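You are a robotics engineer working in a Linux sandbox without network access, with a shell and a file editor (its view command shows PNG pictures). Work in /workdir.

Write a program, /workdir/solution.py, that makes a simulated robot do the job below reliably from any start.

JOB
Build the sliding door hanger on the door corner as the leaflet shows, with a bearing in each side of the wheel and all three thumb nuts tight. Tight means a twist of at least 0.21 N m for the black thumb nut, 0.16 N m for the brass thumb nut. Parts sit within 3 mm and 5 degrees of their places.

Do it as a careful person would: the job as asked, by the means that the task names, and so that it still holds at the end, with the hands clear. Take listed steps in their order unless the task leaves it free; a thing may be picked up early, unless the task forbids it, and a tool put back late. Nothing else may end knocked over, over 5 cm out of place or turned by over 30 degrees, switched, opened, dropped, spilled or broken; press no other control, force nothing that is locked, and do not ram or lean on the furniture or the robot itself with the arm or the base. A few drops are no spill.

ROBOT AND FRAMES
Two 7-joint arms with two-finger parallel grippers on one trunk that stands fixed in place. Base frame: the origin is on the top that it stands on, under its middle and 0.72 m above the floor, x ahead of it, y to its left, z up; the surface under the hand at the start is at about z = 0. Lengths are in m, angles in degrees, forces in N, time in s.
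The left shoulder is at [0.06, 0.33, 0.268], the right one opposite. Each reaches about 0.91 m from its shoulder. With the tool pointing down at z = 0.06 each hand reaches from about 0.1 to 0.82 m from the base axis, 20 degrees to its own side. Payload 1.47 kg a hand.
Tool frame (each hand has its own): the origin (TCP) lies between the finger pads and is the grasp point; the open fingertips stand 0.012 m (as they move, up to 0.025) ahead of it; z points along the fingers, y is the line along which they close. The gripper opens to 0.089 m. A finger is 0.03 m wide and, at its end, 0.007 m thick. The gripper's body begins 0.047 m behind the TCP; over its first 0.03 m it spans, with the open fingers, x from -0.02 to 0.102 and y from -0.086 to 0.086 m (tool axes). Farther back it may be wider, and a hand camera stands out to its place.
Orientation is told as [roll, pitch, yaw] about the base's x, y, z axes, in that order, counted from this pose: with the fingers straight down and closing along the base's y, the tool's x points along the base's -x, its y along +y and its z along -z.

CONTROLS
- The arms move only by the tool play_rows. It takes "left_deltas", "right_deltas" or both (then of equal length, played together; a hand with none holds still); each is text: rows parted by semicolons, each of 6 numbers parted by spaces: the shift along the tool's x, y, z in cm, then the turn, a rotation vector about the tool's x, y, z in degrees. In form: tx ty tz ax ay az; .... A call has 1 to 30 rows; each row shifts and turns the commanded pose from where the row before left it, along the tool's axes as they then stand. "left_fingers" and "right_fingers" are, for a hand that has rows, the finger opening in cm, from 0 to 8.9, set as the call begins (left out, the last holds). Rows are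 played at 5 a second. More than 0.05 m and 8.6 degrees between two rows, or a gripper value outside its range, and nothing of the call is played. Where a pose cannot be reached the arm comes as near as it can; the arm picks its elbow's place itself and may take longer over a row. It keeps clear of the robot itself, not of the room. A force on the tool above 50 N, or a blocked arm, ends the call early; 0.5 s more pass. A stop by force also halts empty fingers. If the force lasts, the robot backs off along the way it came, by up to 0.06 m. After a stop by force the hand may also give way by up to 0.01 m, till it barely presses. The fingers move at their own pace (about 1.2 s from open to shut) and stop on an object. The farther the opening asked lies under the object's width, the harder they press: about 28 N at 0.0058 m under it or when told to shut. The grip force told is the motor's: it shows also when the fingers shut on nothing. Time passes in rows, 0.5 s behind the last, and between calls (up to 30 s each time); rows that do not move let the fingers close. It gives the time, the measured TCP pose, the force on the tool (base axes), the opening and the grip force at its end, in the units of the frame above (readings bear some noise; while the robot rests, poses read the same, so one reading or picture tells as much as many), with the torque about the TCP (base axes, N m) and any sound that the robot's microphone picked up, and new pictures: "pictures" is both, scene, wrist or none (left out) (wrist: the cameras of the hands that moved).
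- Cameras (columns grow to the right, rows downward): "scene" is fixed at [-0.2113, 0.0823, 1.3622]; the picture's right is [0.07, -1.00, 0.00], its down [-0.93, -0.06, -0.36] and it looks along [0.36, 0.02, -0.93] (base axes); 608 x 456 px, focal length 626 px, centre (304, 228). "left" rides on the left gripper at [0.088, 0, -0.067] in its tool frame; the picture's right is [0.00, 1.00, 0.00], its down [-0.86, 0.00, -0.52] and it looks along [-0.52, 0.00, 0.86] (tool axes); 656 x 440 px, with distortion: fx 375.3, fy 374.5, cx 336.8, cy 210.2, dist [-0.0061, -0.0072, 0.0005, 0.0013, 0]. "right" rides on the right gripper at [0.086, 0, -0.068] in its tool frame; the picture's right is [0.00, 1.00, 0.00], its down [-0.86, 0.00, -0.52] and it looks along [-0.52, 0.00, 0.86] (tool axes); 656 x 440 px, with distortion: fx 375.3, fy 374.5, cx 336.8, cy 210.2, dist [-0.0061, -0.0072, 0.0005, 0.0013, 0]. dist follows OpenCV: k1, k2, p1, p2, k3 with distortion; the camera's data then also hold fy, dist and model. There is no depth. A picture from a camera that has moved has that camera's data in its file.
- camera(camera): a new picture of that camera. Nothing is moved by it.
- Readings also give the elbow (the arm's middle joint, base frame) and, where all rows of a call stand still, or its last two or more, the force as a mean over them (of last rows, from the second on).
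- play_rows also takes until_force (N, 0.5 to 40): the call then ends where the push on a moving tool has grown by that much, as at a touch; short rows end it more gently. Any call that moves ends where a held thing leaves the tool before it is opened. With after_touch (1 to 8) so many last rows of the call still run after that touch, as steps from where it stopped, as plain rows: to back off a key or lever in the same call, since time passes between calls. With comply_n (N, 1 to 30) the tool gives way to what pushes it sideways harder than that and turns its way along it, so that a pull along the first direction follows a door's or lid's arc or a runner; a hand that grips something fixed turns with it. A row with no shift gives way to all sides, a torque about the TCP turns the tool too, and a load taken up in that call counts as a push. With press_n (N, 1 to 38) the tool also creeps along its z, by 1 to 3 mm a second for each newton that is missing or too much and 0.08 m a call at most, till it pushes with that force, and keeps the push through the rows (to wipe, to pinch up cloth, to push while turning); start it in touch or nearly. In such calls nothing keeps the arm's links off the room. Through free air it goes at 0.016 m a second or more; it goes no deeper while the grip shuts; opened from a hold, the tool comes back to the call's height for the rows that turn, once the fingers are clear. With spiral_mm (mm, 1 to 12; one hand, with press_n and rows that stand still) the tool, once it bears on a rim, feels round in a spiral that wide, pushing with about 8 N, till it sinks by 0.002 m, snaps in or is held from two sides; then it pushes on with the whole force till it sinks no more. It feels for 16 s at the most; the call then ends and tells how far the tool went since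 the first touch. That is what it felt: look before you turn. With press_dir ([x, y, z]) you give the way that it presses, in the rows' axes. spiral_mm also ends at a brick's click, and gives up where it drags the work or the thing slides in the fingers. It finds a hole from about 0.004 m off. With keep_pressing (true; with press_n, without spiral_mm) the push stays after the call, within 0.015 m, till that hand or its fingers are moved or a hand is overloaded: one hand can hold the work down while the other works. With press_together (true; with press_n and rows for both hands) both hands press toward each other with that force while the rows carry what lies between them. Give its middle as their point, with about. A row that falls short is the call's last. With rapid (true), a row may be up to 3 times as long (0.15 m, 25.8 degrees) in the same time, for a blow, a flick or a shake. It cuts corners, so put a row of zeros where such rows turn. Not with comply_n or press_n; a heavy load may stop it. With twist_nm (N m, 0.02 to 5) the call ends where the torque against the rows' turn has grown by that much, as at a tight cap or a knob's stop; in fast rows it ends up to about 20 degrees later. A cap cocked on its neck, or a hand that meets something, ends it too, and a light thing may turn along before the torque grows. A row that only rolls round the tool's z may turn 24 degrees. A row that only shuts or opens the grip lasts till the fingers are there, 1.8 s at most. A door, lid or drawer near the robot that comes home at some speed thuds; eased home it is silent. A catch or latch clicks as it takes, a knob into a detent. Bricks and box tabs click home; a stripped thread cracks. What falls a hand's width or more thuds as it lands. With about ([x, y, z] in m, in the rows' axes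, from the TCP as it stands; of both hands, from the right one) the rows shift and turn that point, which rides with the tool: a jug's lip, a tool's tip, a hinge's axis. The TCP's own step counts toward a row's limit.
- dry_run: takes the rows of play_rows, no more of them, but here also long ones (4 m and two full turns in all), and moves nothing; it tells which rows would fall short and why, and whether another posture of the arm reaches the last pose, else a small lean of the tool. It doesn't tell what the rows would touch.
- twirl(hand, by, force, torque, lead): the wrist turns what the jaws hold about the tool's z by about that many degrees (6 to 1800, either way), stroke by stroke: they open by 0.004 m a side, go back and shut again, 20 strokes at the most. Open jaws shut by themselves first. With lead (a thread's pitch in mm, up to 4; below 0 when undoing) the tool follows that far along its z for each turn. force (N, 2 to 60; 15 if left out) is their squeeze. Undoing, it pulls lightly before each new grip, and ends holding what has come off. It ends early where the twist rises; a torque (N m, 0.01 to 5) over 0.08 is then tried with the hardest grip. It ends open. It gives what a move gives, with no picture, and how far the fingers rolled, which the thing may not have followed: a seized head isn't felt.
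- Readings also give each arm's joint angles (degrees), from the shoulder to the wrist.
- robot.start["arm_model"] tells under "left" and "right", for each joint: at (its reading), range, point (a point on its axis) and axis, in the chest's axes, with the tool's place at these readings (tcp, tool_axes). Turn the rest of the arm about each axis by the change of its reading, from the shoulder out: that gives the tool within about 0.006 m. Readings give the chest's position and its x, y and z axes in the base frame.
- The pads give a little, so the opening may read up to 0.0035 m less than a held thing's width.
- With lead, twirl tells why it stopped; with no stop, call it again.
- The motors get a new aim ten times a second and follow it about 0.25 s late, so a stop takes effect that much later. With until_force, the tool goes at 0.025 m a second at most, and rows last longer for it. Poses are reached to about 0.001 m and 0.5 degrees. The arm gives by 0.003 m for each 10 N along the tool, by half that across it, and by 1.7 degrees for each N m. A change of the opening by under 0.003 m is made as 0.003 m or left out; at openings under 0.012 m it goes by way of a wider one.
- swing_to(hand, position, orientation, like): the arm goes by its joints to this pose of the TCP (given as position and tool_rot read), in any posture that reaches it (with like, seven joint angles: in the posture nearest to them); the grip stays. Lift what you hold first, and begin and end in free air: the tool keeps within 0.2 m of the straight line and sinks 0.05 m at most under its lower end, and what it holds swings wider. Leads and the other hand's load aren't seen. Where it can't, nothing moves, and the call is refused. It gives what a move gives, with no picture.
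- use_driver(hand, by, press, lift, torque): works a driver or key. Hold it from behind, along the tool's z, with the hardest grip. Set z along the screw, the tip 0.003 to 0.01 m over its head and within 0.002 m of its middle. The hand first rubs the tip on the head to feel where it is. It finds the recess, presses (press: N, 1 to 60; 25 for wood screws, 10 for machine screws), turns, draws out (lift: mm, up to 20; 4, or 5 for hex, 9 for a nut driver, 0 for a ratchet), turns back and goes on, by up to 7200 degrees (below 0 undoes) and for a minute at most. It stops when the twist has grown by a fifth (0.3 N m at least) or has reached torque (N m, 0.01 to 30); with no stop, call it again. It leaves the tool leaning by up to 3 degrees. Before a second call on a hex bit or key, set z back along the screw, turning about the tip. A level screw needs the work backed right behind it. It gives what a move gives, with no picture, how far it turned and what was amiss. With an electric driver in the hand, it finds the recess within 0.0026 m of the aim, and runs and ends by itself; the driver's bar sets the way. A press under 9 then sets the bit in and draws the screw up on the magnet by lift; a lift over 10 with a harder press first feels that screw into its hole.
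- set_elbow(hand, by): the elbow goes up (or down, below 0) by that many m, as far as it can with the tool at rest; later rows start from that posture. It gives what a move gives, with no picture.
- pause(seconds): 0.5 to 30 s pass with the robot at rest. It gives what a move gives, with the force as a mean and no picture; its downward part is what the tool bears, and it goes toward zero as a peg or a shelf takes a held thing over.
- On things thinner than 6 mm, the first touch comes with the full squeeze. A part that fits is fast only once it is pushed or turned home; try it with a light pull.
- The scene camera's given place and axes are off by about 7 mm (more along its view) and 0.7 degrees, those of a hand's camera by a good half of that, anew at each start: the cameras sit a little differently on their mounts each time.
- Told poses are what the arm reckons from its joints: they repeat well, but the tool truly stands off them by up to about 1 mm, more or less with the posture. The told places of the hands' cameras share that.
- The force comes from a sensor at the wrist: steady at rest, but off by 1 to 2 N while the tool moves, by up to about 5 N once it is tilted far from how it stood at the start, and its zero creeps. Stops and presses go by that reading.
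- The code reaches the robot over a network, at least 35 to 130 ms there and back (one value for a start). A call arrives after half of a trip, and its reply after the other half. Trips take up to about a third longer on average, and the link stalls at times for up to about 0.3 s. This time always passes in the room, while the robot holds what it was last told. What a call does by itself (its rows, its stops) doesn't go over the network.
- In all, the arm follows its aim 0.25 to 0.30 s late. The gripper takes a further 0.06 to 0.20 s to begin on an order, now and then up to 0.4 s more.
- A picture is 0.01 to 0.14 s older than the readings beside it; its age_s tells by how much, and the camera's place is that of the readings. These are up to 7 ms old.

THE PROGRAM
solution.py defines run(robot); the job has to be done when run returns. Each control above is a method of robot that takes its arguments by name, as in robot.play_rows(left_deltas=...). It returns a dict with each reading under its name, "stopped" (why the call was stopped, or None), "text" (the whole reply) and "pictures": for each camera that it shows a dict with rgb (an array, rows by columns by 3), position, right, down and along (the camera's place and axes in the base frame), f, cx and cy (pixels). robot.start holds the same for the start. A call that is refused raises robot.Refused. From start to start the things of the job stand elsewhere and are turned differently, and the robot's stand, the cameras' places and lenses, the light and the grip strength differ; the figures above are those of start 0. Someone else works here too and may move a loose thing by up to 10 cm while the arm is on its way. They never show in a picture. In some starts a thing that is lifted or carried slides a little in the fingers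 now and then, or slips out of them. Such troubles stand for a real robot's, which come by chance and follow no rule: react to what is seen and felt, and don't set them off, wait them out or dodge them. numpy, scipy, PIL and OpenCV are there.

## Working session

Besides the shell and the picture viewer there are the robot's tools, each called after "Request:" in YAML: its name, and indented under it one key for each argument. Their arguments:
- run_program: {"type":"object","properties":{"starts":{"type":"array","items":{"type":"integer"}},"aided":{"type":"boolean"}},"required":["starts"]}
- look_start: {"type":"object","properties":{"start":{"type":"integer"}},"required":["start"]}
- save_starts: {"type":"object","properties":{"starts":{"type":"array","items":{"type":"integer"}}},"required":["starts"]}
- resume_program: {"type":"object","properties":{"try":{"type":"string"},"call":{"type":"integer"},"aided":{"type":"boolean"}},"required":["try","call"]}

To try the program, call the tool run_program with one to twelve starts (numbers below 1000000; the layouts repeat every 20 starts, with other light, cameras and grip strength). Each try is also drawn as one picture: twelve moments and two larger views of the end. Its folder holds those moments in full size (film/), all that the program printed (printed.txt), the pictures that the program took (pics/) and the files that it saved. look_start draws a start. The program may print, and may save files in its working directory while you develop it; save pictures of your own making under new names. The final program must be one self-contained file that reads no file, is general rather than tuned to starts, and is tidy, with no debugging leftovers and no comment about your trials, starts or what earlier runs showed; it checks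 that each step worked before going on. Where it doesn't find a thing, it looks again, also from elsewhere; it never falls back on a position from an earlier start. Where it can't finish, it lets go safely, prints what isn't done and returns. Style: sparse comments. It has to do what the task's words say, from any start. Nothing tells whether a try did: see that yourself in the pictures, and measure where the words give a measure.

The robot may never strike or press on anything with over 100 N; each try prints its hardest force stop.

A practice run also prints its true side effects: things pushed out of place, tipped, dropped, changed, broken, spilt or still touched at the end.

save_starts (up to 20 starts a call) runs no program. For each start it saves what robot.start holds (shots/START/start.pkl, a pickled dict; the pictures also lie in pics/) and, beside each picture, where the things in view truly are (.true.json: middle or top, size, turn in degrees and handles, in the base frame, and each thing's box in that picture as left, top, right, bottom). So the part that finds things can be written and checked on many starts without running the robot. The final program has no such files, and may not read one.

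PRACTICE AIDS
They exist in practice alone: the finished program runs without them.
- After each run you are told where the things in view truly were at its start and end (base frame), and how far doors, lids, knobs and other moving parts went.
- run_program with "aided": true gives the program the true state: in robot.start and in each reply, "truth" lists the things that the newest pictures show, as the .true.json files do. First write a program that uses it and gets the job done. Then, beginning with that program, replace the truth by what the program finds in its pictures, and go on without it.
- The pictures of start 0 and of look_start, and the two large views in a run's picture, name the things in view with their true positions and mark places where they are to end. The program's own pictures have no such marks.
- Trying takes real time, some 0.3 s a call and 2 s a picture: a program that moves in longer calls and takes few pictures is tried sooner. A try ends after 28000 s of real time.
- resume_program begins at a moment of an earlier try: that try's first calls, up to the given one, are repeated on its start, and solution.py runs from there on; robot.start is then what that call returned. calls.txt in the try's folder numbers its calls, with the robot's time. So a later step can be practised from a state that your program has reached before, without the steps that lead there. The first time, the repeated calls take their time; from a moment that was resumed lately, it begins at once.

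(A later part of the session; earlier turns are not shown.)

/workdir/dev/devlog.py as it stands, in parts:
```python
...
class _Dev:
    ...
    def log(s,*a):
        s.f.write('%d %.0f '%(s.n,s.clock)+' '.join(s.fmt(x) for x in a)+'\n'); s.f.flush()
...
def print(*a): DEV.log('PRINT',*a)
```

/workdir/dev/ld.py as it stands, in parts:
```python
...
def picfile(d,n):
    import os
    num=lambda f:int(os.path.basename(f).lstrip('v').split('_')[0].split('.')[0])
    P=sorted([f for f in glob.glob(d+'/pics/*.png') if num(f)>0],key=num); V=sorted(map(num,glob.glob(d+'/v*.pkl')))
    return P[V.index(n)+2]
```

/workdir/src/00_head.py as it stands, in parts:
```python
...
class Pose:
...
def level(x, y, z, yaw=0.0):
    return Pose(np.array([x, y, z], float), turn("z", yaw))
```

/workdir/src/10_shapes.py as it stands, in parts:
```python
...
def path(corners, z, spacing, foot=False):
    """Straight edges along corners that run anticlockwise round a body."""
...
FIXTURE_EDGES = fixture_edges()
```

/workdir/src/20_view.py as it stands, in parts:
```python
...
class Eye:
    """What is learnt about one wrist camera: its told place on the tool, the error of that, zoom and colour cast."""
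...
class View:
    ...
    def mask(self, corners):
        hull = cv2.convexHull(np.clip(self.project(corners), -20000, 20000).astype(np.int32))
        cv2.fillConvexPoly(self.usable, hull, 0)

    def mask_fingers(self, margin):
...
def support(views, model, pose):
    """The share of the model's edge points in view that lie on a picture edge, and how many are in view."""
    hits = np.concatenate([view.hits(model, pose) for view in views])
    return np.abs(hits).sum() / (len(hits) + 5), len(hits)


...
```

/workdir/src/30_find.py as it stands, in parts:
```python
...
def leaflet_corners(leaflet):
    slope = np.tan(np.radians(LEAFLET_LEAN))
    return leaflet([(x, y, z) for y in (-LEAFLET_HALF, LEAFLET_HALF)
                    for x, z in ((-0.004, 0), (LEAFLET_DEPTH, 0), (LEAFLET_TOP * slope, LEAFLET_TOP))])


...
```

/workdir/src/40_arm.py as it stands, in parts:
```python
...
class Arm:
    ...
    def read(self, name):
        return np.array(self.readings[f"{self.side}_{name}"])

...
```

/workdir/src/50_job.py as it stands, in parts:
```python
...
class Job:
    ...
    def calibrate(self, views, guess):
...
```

View /workdir/tmp/a.png

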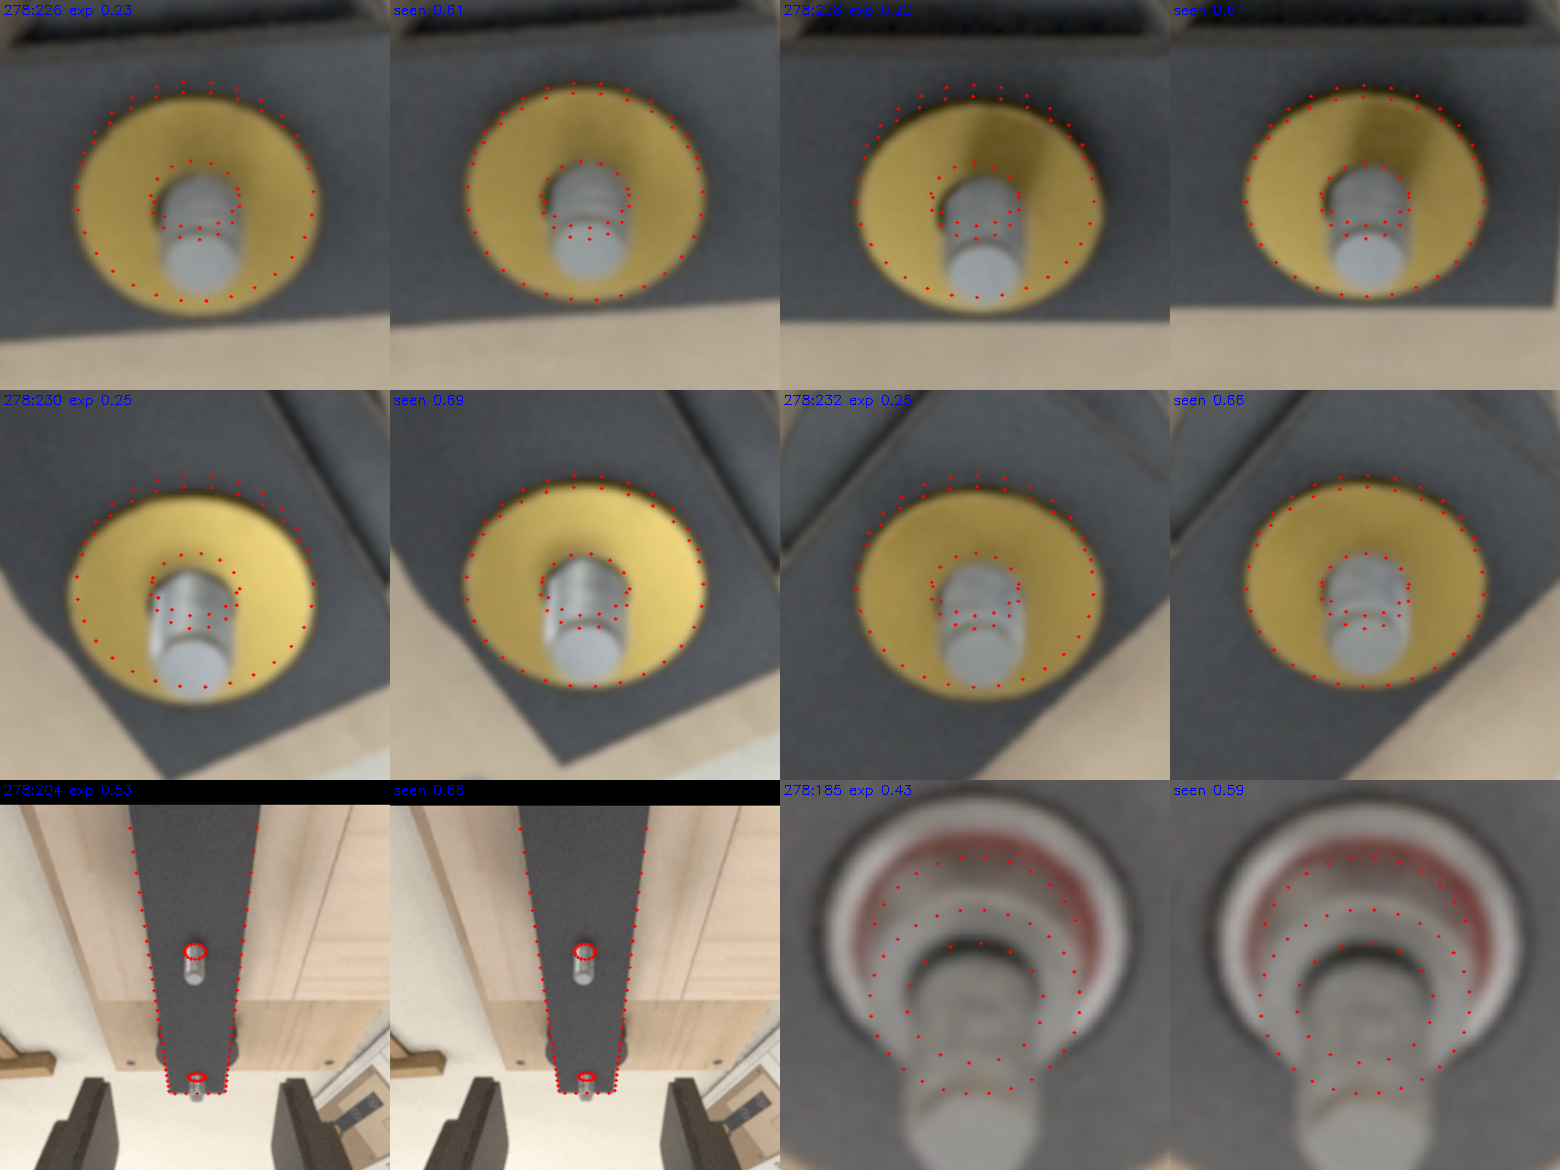

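```bash
cd /workdir; grep -v " cmd \| dry " runs/042_start278/log.txt | head -40 | cut -c1-330; grep -n "def calibrate" -A22 src/30_find.py; grep -n "def survey" -A22 dev/devlog.py; ls runs/042_start278 | grep -v "^[vf][0-9]"
```

```text
50 65 stock [('brass washer', [0.311, 0.153, 0.025], 0, 0.79), ('strap', [0.176, -0.211, 0.021], 2, 0.71), ('black washer', [0.256, 0.26, 0.025], 0, 0.68), ('bearing', [0.41, -0.424, 0.004], 0, 0.68), ('spacer', [0.168, -0.375, 0.005], 0, 0.66), ('black washer', [0.284, 0.206, 0.024], 0, 0.65), ('black thumb nut', [0.533, 0.169,
69 118 survey right fixture [0.3509 -0.2249 0.0000] 0.03 eye [0.0010 -0.0011 -0.0011] zoom 0.0030 bias [0.0004 -0.0000 0.0000] support 0.6705
69 118 survey left fixture [0.3502 -0.2229 0.0000] 0.19 eye [0.0038 -0.0014 0.0050] zoom 0.0021 bias [-0.0006 0.0001 0.0000] support 0.6127
69 118 leaflet [0.5121 -0.2182 0.0000] -12.2
69 118 DONE 0 None real 261
70 118 grasp axle bolt [0.3693 -0.3380 0.0307] right 180 0 0.0000 0.0240 cost 7.5 [0, 0]
72 124 confirm axle bolt v72 score 0.59 moved [-0.4, 0.0, -0.1] tilt 0.0 
74 125 confirm axle bolt v74 score 0.64 moved [0.0, -0.3, -0.2] tilt 0.0 
79 137 held axle bolt v79 score 0.49 moved [-0.6, -0.1, 0.0] tilt 0.1 
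81 139 held axle bolt v81 score 0.46 moved [0.1, -0.0, -0.0] tilt 0.1 
83 144 entry axle bolt 0 under -0.0010 off [0.0000 0.0004]
84 146 entry axle bolt 0 under -0.0011 off [-0.0001 0.0003]
86 153 spiral axle bolt under -0.0057 off [0.0006 -0.0004]
86 153 lower axle bolt short -0.0007 off [0.0006 -0.0004]
89 157 seated axle bolt v89 score 0.62 moved [-0.3, -0.6, -1.5] tilt 0.0 
89 157 DONE 1 axle bolt real 327
90 157 grasp bearing [0.4098 -0.4243 0.0039] right 130 0 0.0000 0.0400 cost 8.2 [0, 0]
92 162 confirm bearing v92 score 0.83 moved [-0.2, -0.0, 0.1] tilt 0.0 
94 163 confirm bearing v94 score 0.65 moved [-0.1, 0.2, 0.3] tilt 0.0 
99 171 held bearing v99 score 0.81 moved [-0.2, -0.1, -0.1] tilt 0.1 
101 174 held bearing v101 score 0.84 moved [0.1, -0.1, -0.1] tilt 0.2 
103 181 entry bearing 0 under -0.0081 off [-0.0002 -0.0001]
105 188 lower bearing short 0.0002 off [-0.0005 0.0002]
108 191 seated bearing v108 score 0.60 moved [0.1, 0.1, 1.3] tilt 0.0 
108 191 DONE 2 bearing real 387
110 192 grasp wheel [0.2942 -0.3311 0.0107] right 115 0 0.0000 0.0720 cost 23.9 [0, 0]
112 197 confirm wheel v112 score 0.69 moved [0.5, -0.3, 0.2] tilt 0.0 
114 199 confirm wheel v114 score 0.66 moved [-0.3, 0.2, 0.4] tilt 0.0 
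119 209 held wheel v119 score 0.54 moved [-0.8, -0.0, -0.1] tilt 0.2 
121 212 held wheel v121 score 0.65 moved [-0.3, -0.1, -0.0] tilt 0.5 
123 219 entry wheel 0 under -0.0068 off [-0.0006 -0.0003]
125 225 lower wheel short -0.0002 off [0.0003 0.0001]
129 230 seated wheel v129 score 0.49 moved [0.3, 0.2, -0.8] tilt 0.0 
129 230 DONE 3 wheel real 470
131 231 grasp bearing [0.4654 -0.4986 0.0042] right 100 0 0.0000 0.0400 cost 9.3 [0, 0]
133 236 confirm bearing v133 score 0.87 moved [-0.2, -0.4, 0.1] tilt 0.0 
135 238 confirm bearing v135 score 0.83 moved [-0.1, 0.6, 0.3] tilt 0.0 
140 246 held bearing v140 score 0.77 moved [-0.0, -0.2, -0.1] tilt 0.1 
142 251 held bearing v142 score 0.84 moved [0.1, -0.0, -0.1] tilt 0.3 
144 258 entry bearing 0 under -0.0078 off [0.0002 -0.0001]
31:def calibrate(views, fixture):
32-    """Fit the fixture and this camera's seat together."""
33-    for view in views:
34-        view.fixture = fixture
35-    return fit(views, FIXTURE_EDGES, fixture, [0.01, 0.01, 0, 0, 0, 0.03], (14, 12, 10, 8, 6, 5, 4, 3, 2, 2, 1.5),
36-               eye_slack=[0.004, 0.004, 0.008] + [0.008] * 3 + [0.004])
37-
38-
39-def find_leaflet(views, fixture):
40-    rows, whole = leaflet_edges(rows_only=True), leaflet_edges()
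41-    near = fixture.at[0] + BOARD[1]
42-    guesses = [scan(views, rows, level(near + 0.15, y, 0, yaw), lattice(0.145, 0.003, 0.1, 0.1))
43-               for y in (-0.2, 0.0, 0.2) for yaw in np.arange(-21, 22, 1.5)]
44-    sideways = lattice(0.004, 0.002, 0.2, 0.002)
45-    guesses = [scan(views, whole, pose, sideways @ pose.axes.T) for _, pose in best(guesses, 6)]
46-    pose = fit(views, whole, max(guesses, key=lambda guess: guess[0])[1], [0.01, 0.01, 0, 0, 0, 0.03])
47-    return pose, support(views, whole, pose)[0]
48-
49-
50-def leaflet_corners(leaflet):
51-    slope = np.tan(np.radians(LEAFLET_LEAN))
52-    return leaflet([(x, y, z) for y in (-LEAFLET_HALF, LEAFLET_HALF)
53-                    for x, z in ((-0.004, 0), (LEAFLET_DEPTH, 0), (LEAFLET_TOP * slope, LEAFLET_TOP))])
49:    def survey(s,job,views):
50-        for a in job.arms: s.log('survey',a.side,'fixture',a.fixture.at,'%.2f'%a.fixture.yaw,'eye',a.eye.error.at,'zoom',a.eye.zoom-1,'bias',a.bias,'support',support([v for v in views if v.eye is a.eye],FIXTURE_EDGES,a.fixture)[0])
51-        s.log('leaflet',job.leaflet.at,job.leaflet.yaw); s.done(job,None)
52-    def done(s,job,step):
53-        s.log('DONE',len(job.done),step and step.kind.name,'real %d'%(time.time()-s.t0)); pickle.dump(s.state(job),open('state%02d.pkl'%len(job.done),'wb'))
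54-WALL_LIMIT=1e9
55-DEV=_Dev()
56-def print(*a): DEV.log('PRINT',*a)
calls.txt
film
film.png
k0050.pkl
k0251.pkl
k0272.pkl
k0318.pkl
k0402.pkl
log.txt
pics
printed.txt
solution.py
state00.pkl
state01.pkl
state02.pkl
state03.pkl
state04.pkl
state05.pkl
state06.pkl
```

```bash
cd /workdir; for d in runs/040_* runs/042_*; do echo $d $(grep -E " (eye|fixture|survey|calib)" $d/log.txt | head -3 | cut -c1-260); done; sed -n 1,146p src/20_view.py
```

```text
runs/040_start260 69 119 survey right fixture [0.4005 0.0246 0.0000] -0.02 eye [-0.0041 -0.0001 -0.0019] zoom 0.0002 bias [0.0001 0.0004 0.0000] support 0.7064 69 119 survey left fixture [0.3997 0.0246 0.0000] 0.05 eye [0.0019 0.0003 -0.0058] zoom 0.0039 bias [-0.0002 -0.0004 0.0000] support 0.6515
runs/040_start261 68 119 survey right fixture [0.4001 -0.0750 0.0000] -0.02 eye [0.0031 0.0019 0.0052] zoom 0.0044 bias [0.0005 0.0004 0.0000] support 0.6838 68 119 survey left fixture [0.3991 -0.0751 0.0000] 0.05 eye [-0.0014 0.0043 -0.0047] zoom 0.0002 bias [-0.0007 -0.0004 0.0000] support 0.7022
runs/040_start262 69 122 survey right fixture [0.3001 0.0249 0.0000] 0.05 eye [0.0014 -0.0009 0.0064] zoom 0.0005 bias [0.0005 -0.0003 0.0000] support 0.7149 69 122 survey left fixture [0.2998 0.0262 0.0000] 0.08 eye [-0.0040 0.0042 -0.0074] zoom 0.0045 bias [-0.0004 0.0004 0.0000] support 0.6018
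runs/040_start263 68 121 survey right fixture [0.4006 -0.0749 0.0000] 0.03 eye [-0.0020 0.0030 -0.0001] zoom -0.0003 bias [0.0004 -0.0003 0.0000] support 0.6511 68 121 survey left fixture [0.4002 -0.0744 0.0000] 0.14 eye [0.0033 -0.0031 -0.0033] zoom -0.0015 bias [-0.0003 0.0005 0.0000] support 0.6948
runs/040_start264 68 119 survey right fixture [0.3996 -0.0743 0.0000] 0.04 eye [-0.0019 0.0066 -0.0011] zoom 0.0026 bias [-0.0004 0.0002 0.0000] support 0.6628 68 119 survey left fixture [0.3996 -0.0755 0.0000] -0.08 eye [0.0003 0.0021 -0.0015] zoom 0.0015 bias [0.0005 -0.0004 0.0000] support 0.6702
runs/040_start265 68 116 survey right fixture [0.3996 -0.1752 0.0000] -0.05 eye [-0.0002 0.0031 -0.0052] zoom -0.0000 bias [-0.0004 -0.0001 0.0000] support 0.6968 68 116 survey left fixture [0.4003 -0.1750 0.0000] -0.02 eye [0.0030 -0.0017 -0.0012] zoom 0.0006 bias [0.0006 0.0001 0.0000] support 0.7104
runs/040_start266 68 118 survey right fixture [0.3512 -0.1247 0.0000] 0.08 eye [0.0003 -0.0009 -0.0067] zoom -0.0015 bias [0.0002 0.0003 0.0000] support 0.6918 68 118 survey left fixture [0.3498 -0.1256 0.0000] 0.03 eye [-0.0012 -0.0049 -0.0087] zoom 0.0047 bias [-0.0004 -0.0004 0.0000] support 0.6805
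runs/040_start267 69 117 survey right fixture [0.3996 0.0269 0.0000] -0.05 eye [0.0025 -0.0045 0.0016] zoom 0.0046 bias [-0.0001 0.0005 0.0000] support 0.6547 69 117 survey left fixture [0.3998 0.0246 0.0000] 0.01 eye [0.0003 0.0012 -0.0099] zoom -0.0003 bias [0.0000 -0.0007 0.0000] support 0.7146
runs/040_start268 68 116 survey right fixture [0.4005 -0.0746 0.0000] 0.10 eye [0.0026 -0.0005 0.0016] zoom 0.0007 bias [0.0003 0.0002 0.0000] support 0.6800 68 116 survey left fixture [0.4004 -0.0743 0.0000] 0.11 eye [-0.0053 0.0044 0.0057] zoom 0.0021 bias [-0.0004 -0.0002 0.0000] support 0.7076
runs/040_start269 68 118 survey right fixture [0.3504 -0.1250 0.0000] 0.05 eye [-0.0053 0.0037 -0.0094] zoom 0.0009 bias [0.0004 -0.0003 0.0000] support 0.6828 68 118 survey left fixture [0.3500 -0.1244 0.0000] 0.08 eye [0.0005 0.0031 -0.0028] zoom -0.0009 bias [-0.0005 0.0003 0.0000] support 0.7362
runs/040_start270 69 120 survey right fixture [0.3493 -0.2256 0.0000] -0.03 eye [-0.0008 0.0001 0.0016] zoom 0.0044 bias [-0.0004 -0.0002 0.0000] support 0.6734 69 120 survey left fixture [0.3504 -0.2249 0.0000] 0.05 eye [0.0013 -0.0011 -0.0004] zoom 0.0001 bias [0.0004 0.0003 0.0000] support 0.7334
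runs/040_start271 69 119 survey right fixture [0.3504 -0.0747 0.0000] 0.04 eye [-0.0063 0.0029 -0.0034] zoom 0.0039 bias [0.0005 -0.0001 0.0000] support 0.6940 69 119 survey left fixture [0.3498 -0.0747 0.0000] 0.07 eye [0.0042 -0.0033 -0.0012] zoom -0.0043 bias [-0.0006 0.0002 0.0000] support 0.7170
runs/042_start272 69 120 survey right fixture [0.3006 -0.0260 0.0000] 0.00 eye [0.0006 0.0021 -0.0030] zoom 0.0044 bias [-0.0000 -0.0005 0.0000] support 0.6240 69 120 survey left fixture [0.3008 -0.0246 0.0000] -0.06 eye [-0.0018 0.0037 0.0012] zoom -0.0035 bias [0.0002 0.0005 0.0000] support 0.6993
runs/042_start273 68 117 survey right fixture [0.3507 -0.1253 0.0000] 0.09 eye [-0.0029 -0.0003 -0.0136] zoom 0.0009 bias [-0.0003 -0.0004 0.0000] support 0.6910 68 117 survey left fixture [0.3499 -0.1251 0.0000] 0.01 eye [0.0005 0.0016 -0.0064] zoom 0.0046 bias [0.0004 0.0003 0.0000] support 0.6333
runs/042_start274 70 126 survey right fixture [0.2996 -0.1254 0.0000] 0.04 eye [-0.0011 0.0058 -0.0054] zoom 0.0011 bias [-0.0002 -0.0005 0.0000] support 0.7103 70 126 survey left fixture [0.3004 -0.1247 0.0000] 0.06 eye [0.0005 -0.0030 -0.0067] zoom 0.0032 bias [0.0002 0.0003 0.0000] support 0.7133
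runs/042_start275 69 118 survey right fixture [0.3500 -0.1248 0.0000] 0.07 eye [0.0006 0.0005 -0.0021] zoom 0.0023 bias [0.0000 0.0004 0.0000] support 0.7023 69 118 survey left fixture [0.3503 -0.1254 0.0000] 0.05 eye [0.0015 -0.0008 0.0015] zoom -0.0029 bias [0.0001 -0.0006 0.0000] support 0.6422
runs/042_start276 70 124 survey right fixture [0.2994 -0.1250 0.0000] 0.06 eye [-0.0017 -0.0029 -0.0081] zoom 0.0011 bias [-0.0003 0.0003 0.0000] support 0.6726 70 124 survey left fixture [0.3003 -0.1259 0.0000] 0.07 eye [0.0024 0.0036 0.0045] zoom 0.0016 bias [0.0003 -0.0003 0.0000] support 0.6735
runs/042_start277 68 120 survey right fixture [0.4009 -0.1743 0.0000] 0.05 eye [0.0011 -0.0017 -0.0060] zoom 0.0023 bias [0.0005 0.0002 0.0000] support 0.6538 68 120 survey left fixture [0.3997 -0.1750 0.0000] 0.03 eye [-0.0007 -0.0015 -0.0038] zoom 0.0008 bias [-0.0006 -0.0002 0.0000] support 0.7029
runs/042_start278 69 118 survey right fixture [0.3509 -0.2249 0.0000] 0.03 eye [0.0010 -0.0011 -0.0011] zoom 0.0030 bias [0.0004 -0.0000 0.0000] support 0.6705 69 118 survey left fixture [0.3502 -0.2229 0.0000] 0.19 eye [0.0038 -0.0014 0.0050] zoom 0.0021 bias [-0.0006 0.0001 0.0000] support 0.6127
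runs/042_start279 68 117 survey right fixture [0.4002 -0.0747 0.0000] 0.17 eye [0.0025 -0.0007 -0.0051] zoom 0.0007 bias [0.0005 -0.0001 0.0000] support 0.6788 68 117 survey left fixture [0.3994 -0.0743 0.0000] 0.08 eye [0.0011 0.0005 -0.0036] zoom 0.0050 bias [-0.0005 0.0001 0.0000] support 0.6298
runs/042_start289 68 117 survey right fixture [0.3504 -0.1237 0.0000] 0.09 eye [-0.0019 -0.0025 -0.0026] zoom 0.0001 bias [0.0000 0.0004 0.0000] support 0.6764 68 117 survey left fixture [0.3501 -0.1250 0.0000] 0.14 eye [-0.0028 0.0006 0.0035] zoom 0.0019 bias [-0.0000 -0.0006 0.0000] support 0.6944
runs/042_start309 68 115 survey right fixture [0.3508 -0.1251 0.0000] 0.12 eye [0.0002 -0.0022 -0.0044] zoom -0.0042 bias [0.0004 -0.0002 0.0000] support 0.6782 68 115 survey left fixture [0.3493 -0.1240 0.0000] 0.11 eye [-0.0003 -0.0002 -0.0040] zoom 0.0052 bias [-0.0004 0.0004 0.0000] support 0.6472
# ---- Pictures and model fitting


class Eye:
    """What is learnt about one wrist camera: its told place on the tool, the error of that, zoom and colour cast."""

    def __init__(self, mount):
        self.mount = mount
        self.error = level(0, 0, 0)
        self.zoom = 1.0
        self.cast = np.zeros(2)


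def told_place(picture):
    u, _, vt = np.linalg.svd(np.array([picture["right"], picture["down"], picture["along"]]).T)
    return Pose(np.array(picture["position"], float), u @ vt)


class View:
    def __init__(self, picture, eye, opening, fixture=None):
        self.eye, self.opening, self.fixture, self.told = eye, opening, fixture, told_place(picture)
        self.told_lens = np.array([[picture["f"], 0, picture["cx"]],
                                   [0, picture.get("fy", picture["f"]), picture["cy"]], [0, 0, 1.0]])
        self.size = picture["rgb"].shape[1::-1]
        maps = cv2.initUndistortRectifyMap(self.told_lens, np.array(picture.get("dist", np.zeros(5))), None,
                                           self.told_lens, self.size, cv2.CV_32FC1)
        straight = cv2.remap(picture["rgb"], *maps, cv2.INTER_CUBIC, borderMode=cv2.BORDER_REPLICATE)
        self.image = cv2.GaussianBlur(straight.astype(np.float32), (0, 0), 0.7)
        self.mask_fingers(0.004 if fixture is None else 0.001)

    @property
    def tool(self):
        return self.told @ self.eye.mount.inverse()

    @property
    def camera(self):
        return self.told @ self.eye.error

    @property
    def lens(self):
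        return self.told_lens * [self.eye.zoom, self.eye.zoom, 1]

    def project(self, points):
        q = self.camera.inverse()(points) @ self.lens.T
        return q[..., :2] / np.maximum(q[..., 2:], 1e-3)

    def mask(self, corners):
        hull = cv2.convexHull(np.clip(self.project(corners), -20000, 20000).astype(np.int32))
        cv2.fillConvexPoly(self.usable, hull, 0)

    def mask_fingers(self, margin):
        self.cache = {}
        self.usable = np.zeros(self.size[::-1], np.uint8)
        self.usable[4:-4, 4:-4] = 1
        tip = tip_length(self.opening)
        for side in (-1, 1):
            self.mask(self.tool([(x, side * (self.opening / 2 + y), z)
                                 for x in (-0.015 - margin, 0.015 + margin)
                                 for y, z in ((-margin, tip + margin), (0.009 + margin, tip + margin),
                                              (-margin, tip - 0.06), (0.022 + margin, tip - 0.06))]))

    def behind_fixture(self, points):
        hidden, eye = np.zeros(len(points), bool), self.camera.at
        for bounds, top, depth in ((DOOR, DOOR_TOP, 0.014), (BOARD, BOARD_TOP, 0.006)) if self.fixture else ():
            crossing = eye + (points - eye) * (eye[2] - top) / np.maximum(eye[2] - points[:, 2:], 1e-3)
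            hidden |= (points[:, 2] < top - depth) & within(self.fixture.inverse()(crossing), bounds)
        return hidden

    def sample(self, image, pixels, smooth=True):
        grid = pixels.reshape(-1, pixels.shape[-2], 2).astype(np.float32)
        values = cv2.remap(image, grid, None, cv2.INTER_LINEAR if smooth else cv2.INTER_NEAREST)
        return values.reshape(pixels.shape[:-1] + image.shape[2:])

    def visible(self, model, pose):
        """The model's edge points that face this camera, with their pixels and the pixel directions across them."""
        points, tangents, normals = pose(model[:, :3]), model[:, 3:6] @ pose.axes.T, model[:, 6:9] @ pose.axes.T
        sight, is_outline = self.camera.at - points, model[:, 9] == OUTLINE
        keep = ((model[:, 9] != FROM_BELOW) | (sight @ pose.axes[:, 2] < 0)) & ~self.behind_fixture(points)
        sight -= is_outline[:, None] * tangents * (sight * tangents).sum(1, keepdims=True)
        facing = (sight * normals).sum(1) / np.linalg.norm(sight, axis=1)
        keep &= np.where(is_outline, np.abs(facing) < 0.131, facing > 0.03)
        points, tangents = points[keep], tangents[keep]
        pixels = self.project(points)
        along = self.project(points + 1e-4 * tangents) - pixels
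        along /= np.linalg.norm(along, axis=1, keepdims=True) + 1e-12
        return points, pixels, along[:, ::-1] * [1, -1]

    def nearest_edges(self, model, pose, reach):
        """Model points in view, the edge pixel found across each, that direction and the edge's contrast."""
        points, pixels, across = self.visible(model, pose)
        keep = self.sample(self.usable, pixels, False) > 0 if len(points) else []
        points, pixels, across = points[keep], pixels[keep], across[keep]
        if not len(points):
            return points, pixels, across, np.zeros(0)
        steps = np.arange(-reach - 1, reach + 1.01, 0.5)
        line = pixels[:, None] + across[:, None] * steps[:, None]
        along = across[:, None, ::-1] * [1, -1]
        profile = sum(self.sample(self.image, line + k * along) for k in (-1, 0, 1)) / 3
        slope = np.linalg.norm(profile[:, 2:] - profile[:, :-2], axis=2)
        steps = steps[1:-1]
        before, here, after = slope[:, :-2], slope[:, 1:-1], slope[:, 2:]
        contrast = here / (profile[:, 2:-2].mean(2) + 25) * ((here >= before) & (here > after))
        best = np.argmax(np.sqrt(contrast) * np.exp(-0.7 * (steps[1:-1] / reach) ** 2), 1)
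        pick = np.arange(len(points)), best
        bend = np.minimum(before[pick] - 2 * here[pick] + after[pick], -1e-6)
        offset = steps[best + 1] + 0.5 * np.clip(0.5 * (before[pick] - after[pick]) / bend, -1, 1)
        return points, pixels + across * offset[:, None], across, contrast[pick]

    def hits(self, model, pose):
        """How well each model point in view lies on a picture edge, with the edge's doubled angle as the phase."""
        points, found, across, contrast = self.nearest_edges(model, pose, 2)
        miss = np.linalg.norm(found - self.project(points), axis=1)
        allowed = np.hypot(0.85, 0.0003 * self.lens[0, 0] / np.linalg.norm(self.camera.at - pose.at))
        return np.clip((contrast - 0.02) / 0.05, 0, 1) * np.exp(-(miss / allowed) ** 2) * (across @ [1, 1j]) ** 2

    def edge_field(self, blur):
        """Edge direction as a doubled angle, scaled by a saturating contrast."""
        if blur not in self.cache:
            log = np.log(self.image + 25)
            gx, gy = (cv2.Sobel(log, cv2.CV_32F, *order, scale=1 / 8) for order in ((1, 0), (0, 1)))
            field = np.dstack([(gx * gx - gy * gy).sum(2), (2 * gx * gy).sum(2)])
            field /= (gx * gx + gy * gy).sum(2)[..., None] + 0.05 ** 2
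            self.cache[blur] = cv2.GaussianBlur(field * self.usable[..., None], (0, 0), blur)
        return self.cache[blur]

    def chroma(self):
        log = np.log(self.image + 8)
        return log[..., 0] - log[..., 1] - self.eye.cast[0], log[..., 1] - log[..., 2] - self.eye.cast[1]

    def colour(self, name):
        """How much each pixel looks like the named material, from 0 to 1."""
        if name not in self.cache:
            def ramp(value, low, high):
                return np.clip((value - low) / (high - low), 0, 1)
            red, yellow = self.chroma()
            light = self.image.max(2)
            black = ramp(light / np.percentile(light[self.usable > 0], 75), 0.62, 0.42) * ramp(red + yellow, 0.3, 0.15)
            wood = ramp(red + yellow, 0.08, 0.2)
            ground = cv2.medianBlur(np.clip(light, 0, 255).astype(np.uint8), 61) + 1.0
            maps = {"black": black, "wood": wood, "brass": ramp(yellow + 0.22 * (self.image[..., 1] > 240), 0.36, 0.52),
                    "red": ramp(red - yellow, 0.12, 0.3), "any": np.ones_like(light),
                    "steel": ramp(np.abs(light / ground - 1), 0.1, 0.25) * (1 - wood)}
            self.cache.update({key: np.round(value * 255).astype(np.uint8) for key, value in maps.items()})
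        return self.cache[name]
```

```bash
cd /workdir; sed -n 1,58p dev/ld.py; cat tmp/s4.py; grep -n "def fixture_edges" -A22 src/10_shapes.py; grep -n "def learn_mount" -A16 src/40_arm.py; nproc
```

```text
import sys,glob,pickle,time
exec(''.join(open(f).read() for f in sorted(glob.glob('/workdir/src/[0-3]*.py'))))
np.set_printoptions(precision=2,suppress=True,linewidth=200)
def ldview(fn,eyes):
    r=pickle.load(open(fn,'rb')); h=list(r['pictures'])[0]; st=r['state']
    if eyes[h].mount is None: eyes[h].mount=Pose(np.array(st[h+'_position']),turn('xyz',st[h+'_tool_rot'])@FINGERS_DOWN).inverse()@told_place(r['pictures'][h])
    v=View(r['pictures'][h],eyes[h],st[h+'_opening']); v.hand=h; v.truth=r.get('truth'); return v
def ldsurvey(s):
    eyes={'left':Eye(None),'right':Eye(None)}
    return [ldview(f,eyes) for f in sorted(glob.glob('/workdir/data/%d/s*.pkl'%s))],eyes
def draw(v,items,k=1.5):
    im=cv2.resize(np.clip(v.image,0,255).astype(np.uint8),None,fx=k,fy=k,interpolation=cv2.INTER_CUBIC)
    m=cv2.resize(v.usable,im.shape[1::-1],interpolation=cv2.INTER_NEAREST); im[m==0]=im[m==0]//2+np.array([0,0,90],np.uint8)
    for model,pose in items:
        for q in (v.visible(model,pose)[1]+.5)*k-.5:
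            if abs(q).max()<5000: cv2.circle(im,(int(q[0]*16),int(q[1]*16)),14,(255,0,0),-1,cv2.LINE_AA,4)
    return im
def sheet(ims,n,fn='/workdir/tmp/a.png'):
    ims=list(ims); ims+=[0*ims[0]]*(-len(ims)%n)
    cv2.imwrite(fn,np.vstack([np.hstack(ims[i:i+n]) for i in range(0,len(ims),n)])[...,::-1])
def calib(s,verbose=False):
    vs,eyes=ldsurvey(s)
    for h in eyes: learn_cast([v for v in vs if v.hand==h])
    f0=find_fixture(vs); fs=[]
    for h in eyes:
        hv=[v for v in vs if v.hand==h]; f=calibrate(hv,f0); fs.append(f); e=eyes[h].error
        if verbose: print(s,h[0],f0.at[:2]*1e3,f0.yaw,f.at[:2]*1e3,round(f.yaw,2),e.at*1e3,np.degrees(Rotation.from_matrix(e.axes).as_rotvec()),np.array(support(hv,FIXTURE_EDGES,f)))
    f=level(*(fs[0].at+fs[1].at)/2,(fs[0].yaw+fs[1].yaw)/2)
    for v in vs: v.fixture=f
    return vs,f
def truths(s):
    T=[]
    L=[t for f in glob.glob('/workdir/data/%d/s*.pkl'%s) for t in pickle.load(open(f,'rb'))['truth']]
    for t in L:
        if not any(u['name']==t['name'] and np.linalg.norm(np.subtract(u['centre'],t['centre']))<0.01 for u in T): T.append(t)
    return T
NAMES={'axle bolt':BOLT,'ball bearing':BEARING,'grooved wheel':WHEEL,'steel spacer':SPACER,'hanger strap':STRAP,'black washer':BLACK_WASHER,'brass washer':BRASS_WASHER,'black thumb nut':BLACK_NUT,'brass thumb nut':BRASS_NUT}
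def prep(s):
    import os
    fn='/workdir/tmp/cal%d.pkl'%s
    if os.path.exists(fn):
        vs,eyes=ldsurvey(s); E,f,L=pickle.load(open(fn,'rb')); f=Pose(*f); L=Pose(*L)
        for h in eyes: eyes[h].error=Pose(*E[h][:2]); eyes[h].zoom,eyes[h].cast=E[h][2:]
    else:
        vs,f=calib(s); L=find_leaflet(vs,f)[0]
        pickle.dump(({v.hand:(v.eye.error.at,v.eye.error.axes,v.eye.zoom,v.eye.cast) for v in vs},(f.at,f.axes),(L.at,L.axes)),open(fn,'wb'))
    for v in vs: v.fixture=f; v.mask_fingers(0.003); v.mask(leaflet_corners(L))
    return vs,f,L
KN={k.name:k for k in KINDS}
def runview(run,n,state=None):
    d='/workdir/runs/'+run
    S=pickle.load(open(d+'/state00.pkl','rb')); m=pickle.load(open(d+'/v%04d.pkl'%n,'rb')); A=S['arms'][m['side']]
    eye=Eye(Pose(*A['mount'])); eye.error=Pose(*A['error']); eye.zoom=A['zoom']; eye.cast=A['cast']
    pic=dict(m['meta']); pic['rgb']=cv2.imread(picfile(d,n))[...,::-1].copy()
    v=View(pic,eye,m['opening'],Pose(*A['fixture'])); v.truth=m['truth']; v.n=n; return v
def runfits(run):
    for f in sorted(glob.glob('/workdir/runs/%s/f0*.pkl'%run)+glob.glob('/workdir/runs/%s/f1*.pkl'%run)):
        tag,name,a,b=pickle.load(open(f,'rb')); yield int(f[-8:-4]),tag,KN[name],Pose(*a),Pose(*b)
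exec(open('/workdir/dev/off.py').read())
exec(open('/workdir/tmp/sp.py').read().split('\n',1)[1])
R={}
for run,n,done,k,a,b,l in seatfits(None):
    if run<'030': continue
    try: v=runview(run,n)
    except Exception as e: continue
    L=open('/workdir/runs/%s/log.txt'%run).read()
    ok=re.search(r'\n%d \d+ DONE'%n,L) is not None
    if not ok or (run[-3:] in('209','217') and done==4 and run[:3]=='035'): continue
    for tag,j in (('pos',done),('neg',done+1)):
        if j>=12: continue
        st=STEPS[j]; ex=st.pose(v.fixture,st.seat)
        if tag=='neg' and j in (5,7,8,9,10,11): continue
        s=on_post(v,st.kind,ex); sc=s.score*(abs(s.pose.at[2]-ex.at[2])<0.0025)
        red=v.sample(v.colour('red'),v.project(s.pose(ring(0.0075,0.005)[:,:3]))).mean()/255 if j==4 else 0
        R.setdefault((j,tag),[]).append((sc,red))
    if done in (5,6,7,8,9,10):
        for j in range(done+1,12):
            st=STEPS[j]; ex=st.pose(v.fixture,st.seat)
            if j>=9 and not any(p.along==st.along for p in STEPS[6:done+1]): continue
            if v.sample(v.usable,v.project(ex.at[None]),False)[0]==0: continue
            s=on_post(v,st.kind,ex); R.setdefault((j,'neg'),[]).append((s.score*(abs(s.pose.at[2]-ex.at[2])<0.0025),0))
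for k in sorted(R):
    a=np.array(R[k]); print(k,STEPS[k[0]].kind.name,len(a),np.percentile(a[:,0],[0,10,50,90,100]),np.percentile(a[:,1],[0,10,50,90,100]) if k[0]==4 else '')
44:def fixture_edges():
45-    (x0, x1, y0, y1), (inner_x, _, inner_y, _) = DOOR, PANEL
46-    frame = [(x0, y0), (x1, y0), (x1, inner_y), (inner_x, inner_y), (inner_x, y1), (x0, y1), (x0, y0)]
47-    return np.vstack([path(box(*BOARD), BOARD_TOP, 0.012), path(box(*BOARD), 0.0, 0.024, foot=True),
48-                      path(frame, DOOR_TOP, 0.012), path(hexagon(0.0178), BOARD_TOP, 0.003)]
49-                     + [ring(0.004, BOARD_TOP, 10, centre=screw) for screw in SCREWS]
50-                     + [ring(0.0036, POST_TOP, 10, centre=(0, y)) for y in POSTS[1:]])
51-
52-
53-def bolt_edges():
54-    shoulder, foot = hexagon(0.0165), hexagon(0.017)
55-    from_below = np.vstack([path(shoulder, -0.0241, 0.005, foot=True), ring(0.0046, 0.0305, 10, foot=True)])
56-    from_below[:, 9] = FROM_BELOW
57-    return np.vstack([path(shoulder, -0.0241, 0.0025), path(foot, -0.0305, 0.0025, foot=True), from_below,
58-                      wall(0.005, np.linspace(-0.018, 0.027, 14)), ring(0.0046, 0.0305, 14)])
59-
60-
61-def strap_edges():
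62-    outline = box(-0.02, 0.02, -0.1225, 0.1225)
63-    return np.vstack([path(outline, 0.0025, 0.008), path(outline, -0.0025, 0.008, foot=True)]
64-                     + [ring(r, 0.0025, 16, centre=(0, y - 0.0975)) for r, y in zip((0.0055, 0.0045, 0.0045), POSTS)])
65-
66-
48:    def learn_mount(self):
49-        """Tell the constant offset of the position reading from the camera's place on the tool."""
50-        terms = np.vstack([np.c_[tool.axes, np.eye(3)[:, :2]] for tool, _ in self.sightings])
51-        offsets = np.concatenate([camera.at - tool.at for tool, camera in self.sightings])
52-        solution = np.linalg.lstsq(terms, offsets, rcond=None)[0]
53-        axes = Rotation.from_matrix([tool.axes.T @ camera.axes for tool, camera in self.sightings]).mean()
54-        self.eye.mount, self.bias = Pose(solution[:3], axes.as_matrix()), np.r_[solution[3:], 0]
55-
56-    def command(self, control, **arguments):
57-        """Run a control and tell why it stopped early, if it did."""
58-        try:
59-            reply = getattr(self.robot, control)(**arguments)
60-        except self.robot.Refused as refusal:
61-            raise Setback(f"{control} was refused: {refusal}") from refusal
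62-        self.readings.update(reply)
63-        DEV.command(self, control, arguments, reply)  #D
64-        return reply["stopped"]
2
```

```bash
cd /workdir; cat > tmp/k1.py <<'EOF'
exec(open('/workdir/dev/ld.py').read())
import os
def calviews(run):
    d='/workdir/runs/'+run
    S=pickle.load(open(d+'/state00.pkl','rb'))
    n0=int([l for l in open(d+'/log.txt') if 'DONE 0' in l][0].split()[0])
    out={'left':[],'right':[]}; eyes={}
    P=sorted([f for f in glob.glob(d+'/pics/*.png')],key=lambda f:int(os.path.basename(f).split('_')[0]))
    for f in sorted(glob.glob(d+'/v*.pkl')):
        n=int(f[-8:-4])
        if n>n0: break
        m=pickle.load(open(f,'rb')); h=m['side']; A=S['arms'][h]
        if h not in eyes:
            eye=Eye(Pose(*A['mount'])); eye.error=Pose(*A['error']); eye.zoom=A['zoom']; eye.cast=A['cast']; eyes[h]=eye
        pic=dict(m['meta']); pic['rgb']=cv2.imread(picfile(d,n))[...,::-1].copy()
        v=View(pic,eyes[h],m['opening'],Pose(*A['fixture'])); v.mask_fingers(0.003); v.mask(leaflet_corners(Pose(*S['leaflet']))); out[h].append(v)
    return out,{h:Pose(*S['arms'][h]['fixture']) for h in out}
def show(tag,vs,f):
    e=vs[0].eye
    print(tag,f.at[:2]*1e3,round(f.yaw,2),'eye',e.error.at*1e3,np.degrees(Rotation.from_matrix(e.error.axes).as_rotvec()),round((e.zoom-1)*1e3,1),'sup %.3f'%support(vs,FIXTURE_EDGES,f)[0],np.array([support([v],FIXTURE_EDGES,f)[0] for v in vs]))
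if __name__=='__main__' and len(sys.argv)>1 and sys.argv[0].endswith('k1.py'):
  for run in sys.argv[1:]:
    V,F=calviews(run)
    for h in V:
        vs=V[h]; show(h+' run',vs,F[h]); e0=vs[0].eye.error
        f=calibrate(vs,F[h]); show(' again',vs,f)
        for dz in (-0.008,-0.004,0.004):
            vs[0].eye.error=e0@level(0,0,dz); vs[0].eye.zoom=1
            f=calibrate(vs,F[h]); show(' dz',vs,f)
EOF
python tmp/k1.py 042_start278; grep -l "seated strap.* -2\.[0-9]\]" runs/04[02]_*/log.txt | xargs grep "seated strap" 
```

```text
left run [ 350.19 -222.95] 0.19 eye [ 3.79 -1.42  4.95] [-0.54  0.37 -0.1 ] 2.1 sup 0.618 [0.   0.   0.42 0.58 0.71 0.75 0.61 0.51 0.29 0.   0.66 0.52 0.6  0.59 0.67]
 again [ 350.2  -222.94] 0.19 eye [ 3.82 -1.42  4.89] [-0.54  0.36 -0.1 ] 2.4 sup 0.620 [0.   0.   0.41 0.58 0.71 0.74 0.61 0.51 0.29 0.   0.66 0.52 0.6  0.6  0.68]
 dz [ 350.2  -222.94] 0.19 eye [ 3.8  -1.44  4.92] [-0.55  0.37 -0.1 ] 2.3 sup 0.620 [0.   0.   0.42 0.59 0.71 0.74 0.61 0.51 0.29 0.   0.66 0.52 0.6  0.6  0.68]
 dz [ 350.2  -222.94] 0.19 eye [ 3.8  -1.43  4.91] [-0.55  0.37 -0.1 ] 2.3 sup 0.619 [0.   0.   0.42 0.59 0.7  0.74 0.6  0.51 0.29 0.   0.66 0.52 0.6  0.59 0.67]
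 dz [ 350.21 -222.94] 0.19 eye [ 3.78 -1.42  4.97] [-0.54  0.37 -0.1 ] 2.1 sup 0.619 [0.   0.   0.42 0.58 0.71 0.74 0.6  0.51 0.29 0.   0.66 0.53 0.6  0.59 0.67]
right run [ 350.94 -224.87] 0.03 eye [ 1.01 -1.09 -1.06] [-0.09  0.02 -0.27] 3.0 sup 0.671 [0.72 0.68 0.52 0.4  0.65 0.64 0.68 0.6  0.69 0.62 0.7  0.6  0.61 0.57 0.62]
 again [ 350.94 -224.87] 0.04 eye [ 1.01 -1.07 -1.07] [-0.09  0.02 -0.27] 3.0 sup 0.671 [0.72 0.68 0.52 0.4  0.65 0.64 0.68 0.6  0.69 0.61 0.71 0.6  0.61 0.57 0.62]
 dz [ 350.94 -224.87] 0.03 eye [ 1.01 -1.08 -1.03] [-0.09  0.02 -0.27] 2.8 sup 0.671 [0.72 0.69 0.52 0.4  0.65 0.64 0.68 0.6  0.69 0.62 0.71 0.6  0.61 0.57 0.61]
 dz [ 350.94 -224.87] 0.03 eye [ 1.01 -1.08 -1.05] [-0.09  0.02 -0.27] 2.9 sup 0.671 [0.72 0.69 0.51 0.4  0.65 0.64 0.68 0.6  0.7  0.62 0.71 0.59 0.61 0.57 0.62]
 dz [ 350.94 -224.87] 0.03 eye [ 1.01 -1.09 -1.  ] [-0.09  0.02 -0.27] 2.8 sup 0.671 [0.72 0.69 0.52 0.4  0.65 0.64 0.68 0.6  0.69 0.62 0.71 0.59 0.61 0.58 0.62]
runs/040_start268/log.txt:200 349 seated strap v200 score 0.12 moved [0.0, 0.2, 0.2] tilt 0.0 
runs/040_start268/log.txt:202 351 seated strap v202 score 0.15 moved [0.2, 0.0, 0.7] tilt 0.0 
runs/040_start268/log.txt:204 354 seated strap v204 score 0.17 moved [0.8, 0.3, 0.8] tilt 0.0 
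runs/040_start268/log.txt:206 359 seated strap v206 score 0.20 moved [-0.1, -0.4, -2.9] tilt 0.0 
runs/040_start268/log.txt:249 439 seated strap v249 score 0.69 moved [0.5, -0.4, -0.5] tilt 0.0 
runs/042_start289/log.txt:216 392 seated strap v216 score 0.23 moved [-0.4, -0.1, -2.4] tilt 0.0 
runs/042_start289/log.txt:218 395 seated strap v218 score 0.20 moved [0.1, -0.3, -2.5] tilt 0.0 
runs/042_start289/log.txt:220 398 seated strap v220 score 0.18 moved [0.3, 0.3, -1.1] tilt 0.0 
runs/042_start289/log.txt:222 402 seated strap v222 score 0.19 moved [0.1, -0.1, -2.0] tilt 0.0 
runs/042_start289/log.txt:248 443 seated strap v248 score 0.72 moved [-0.2, -0.8, 0.3] tilt 0.0 
```

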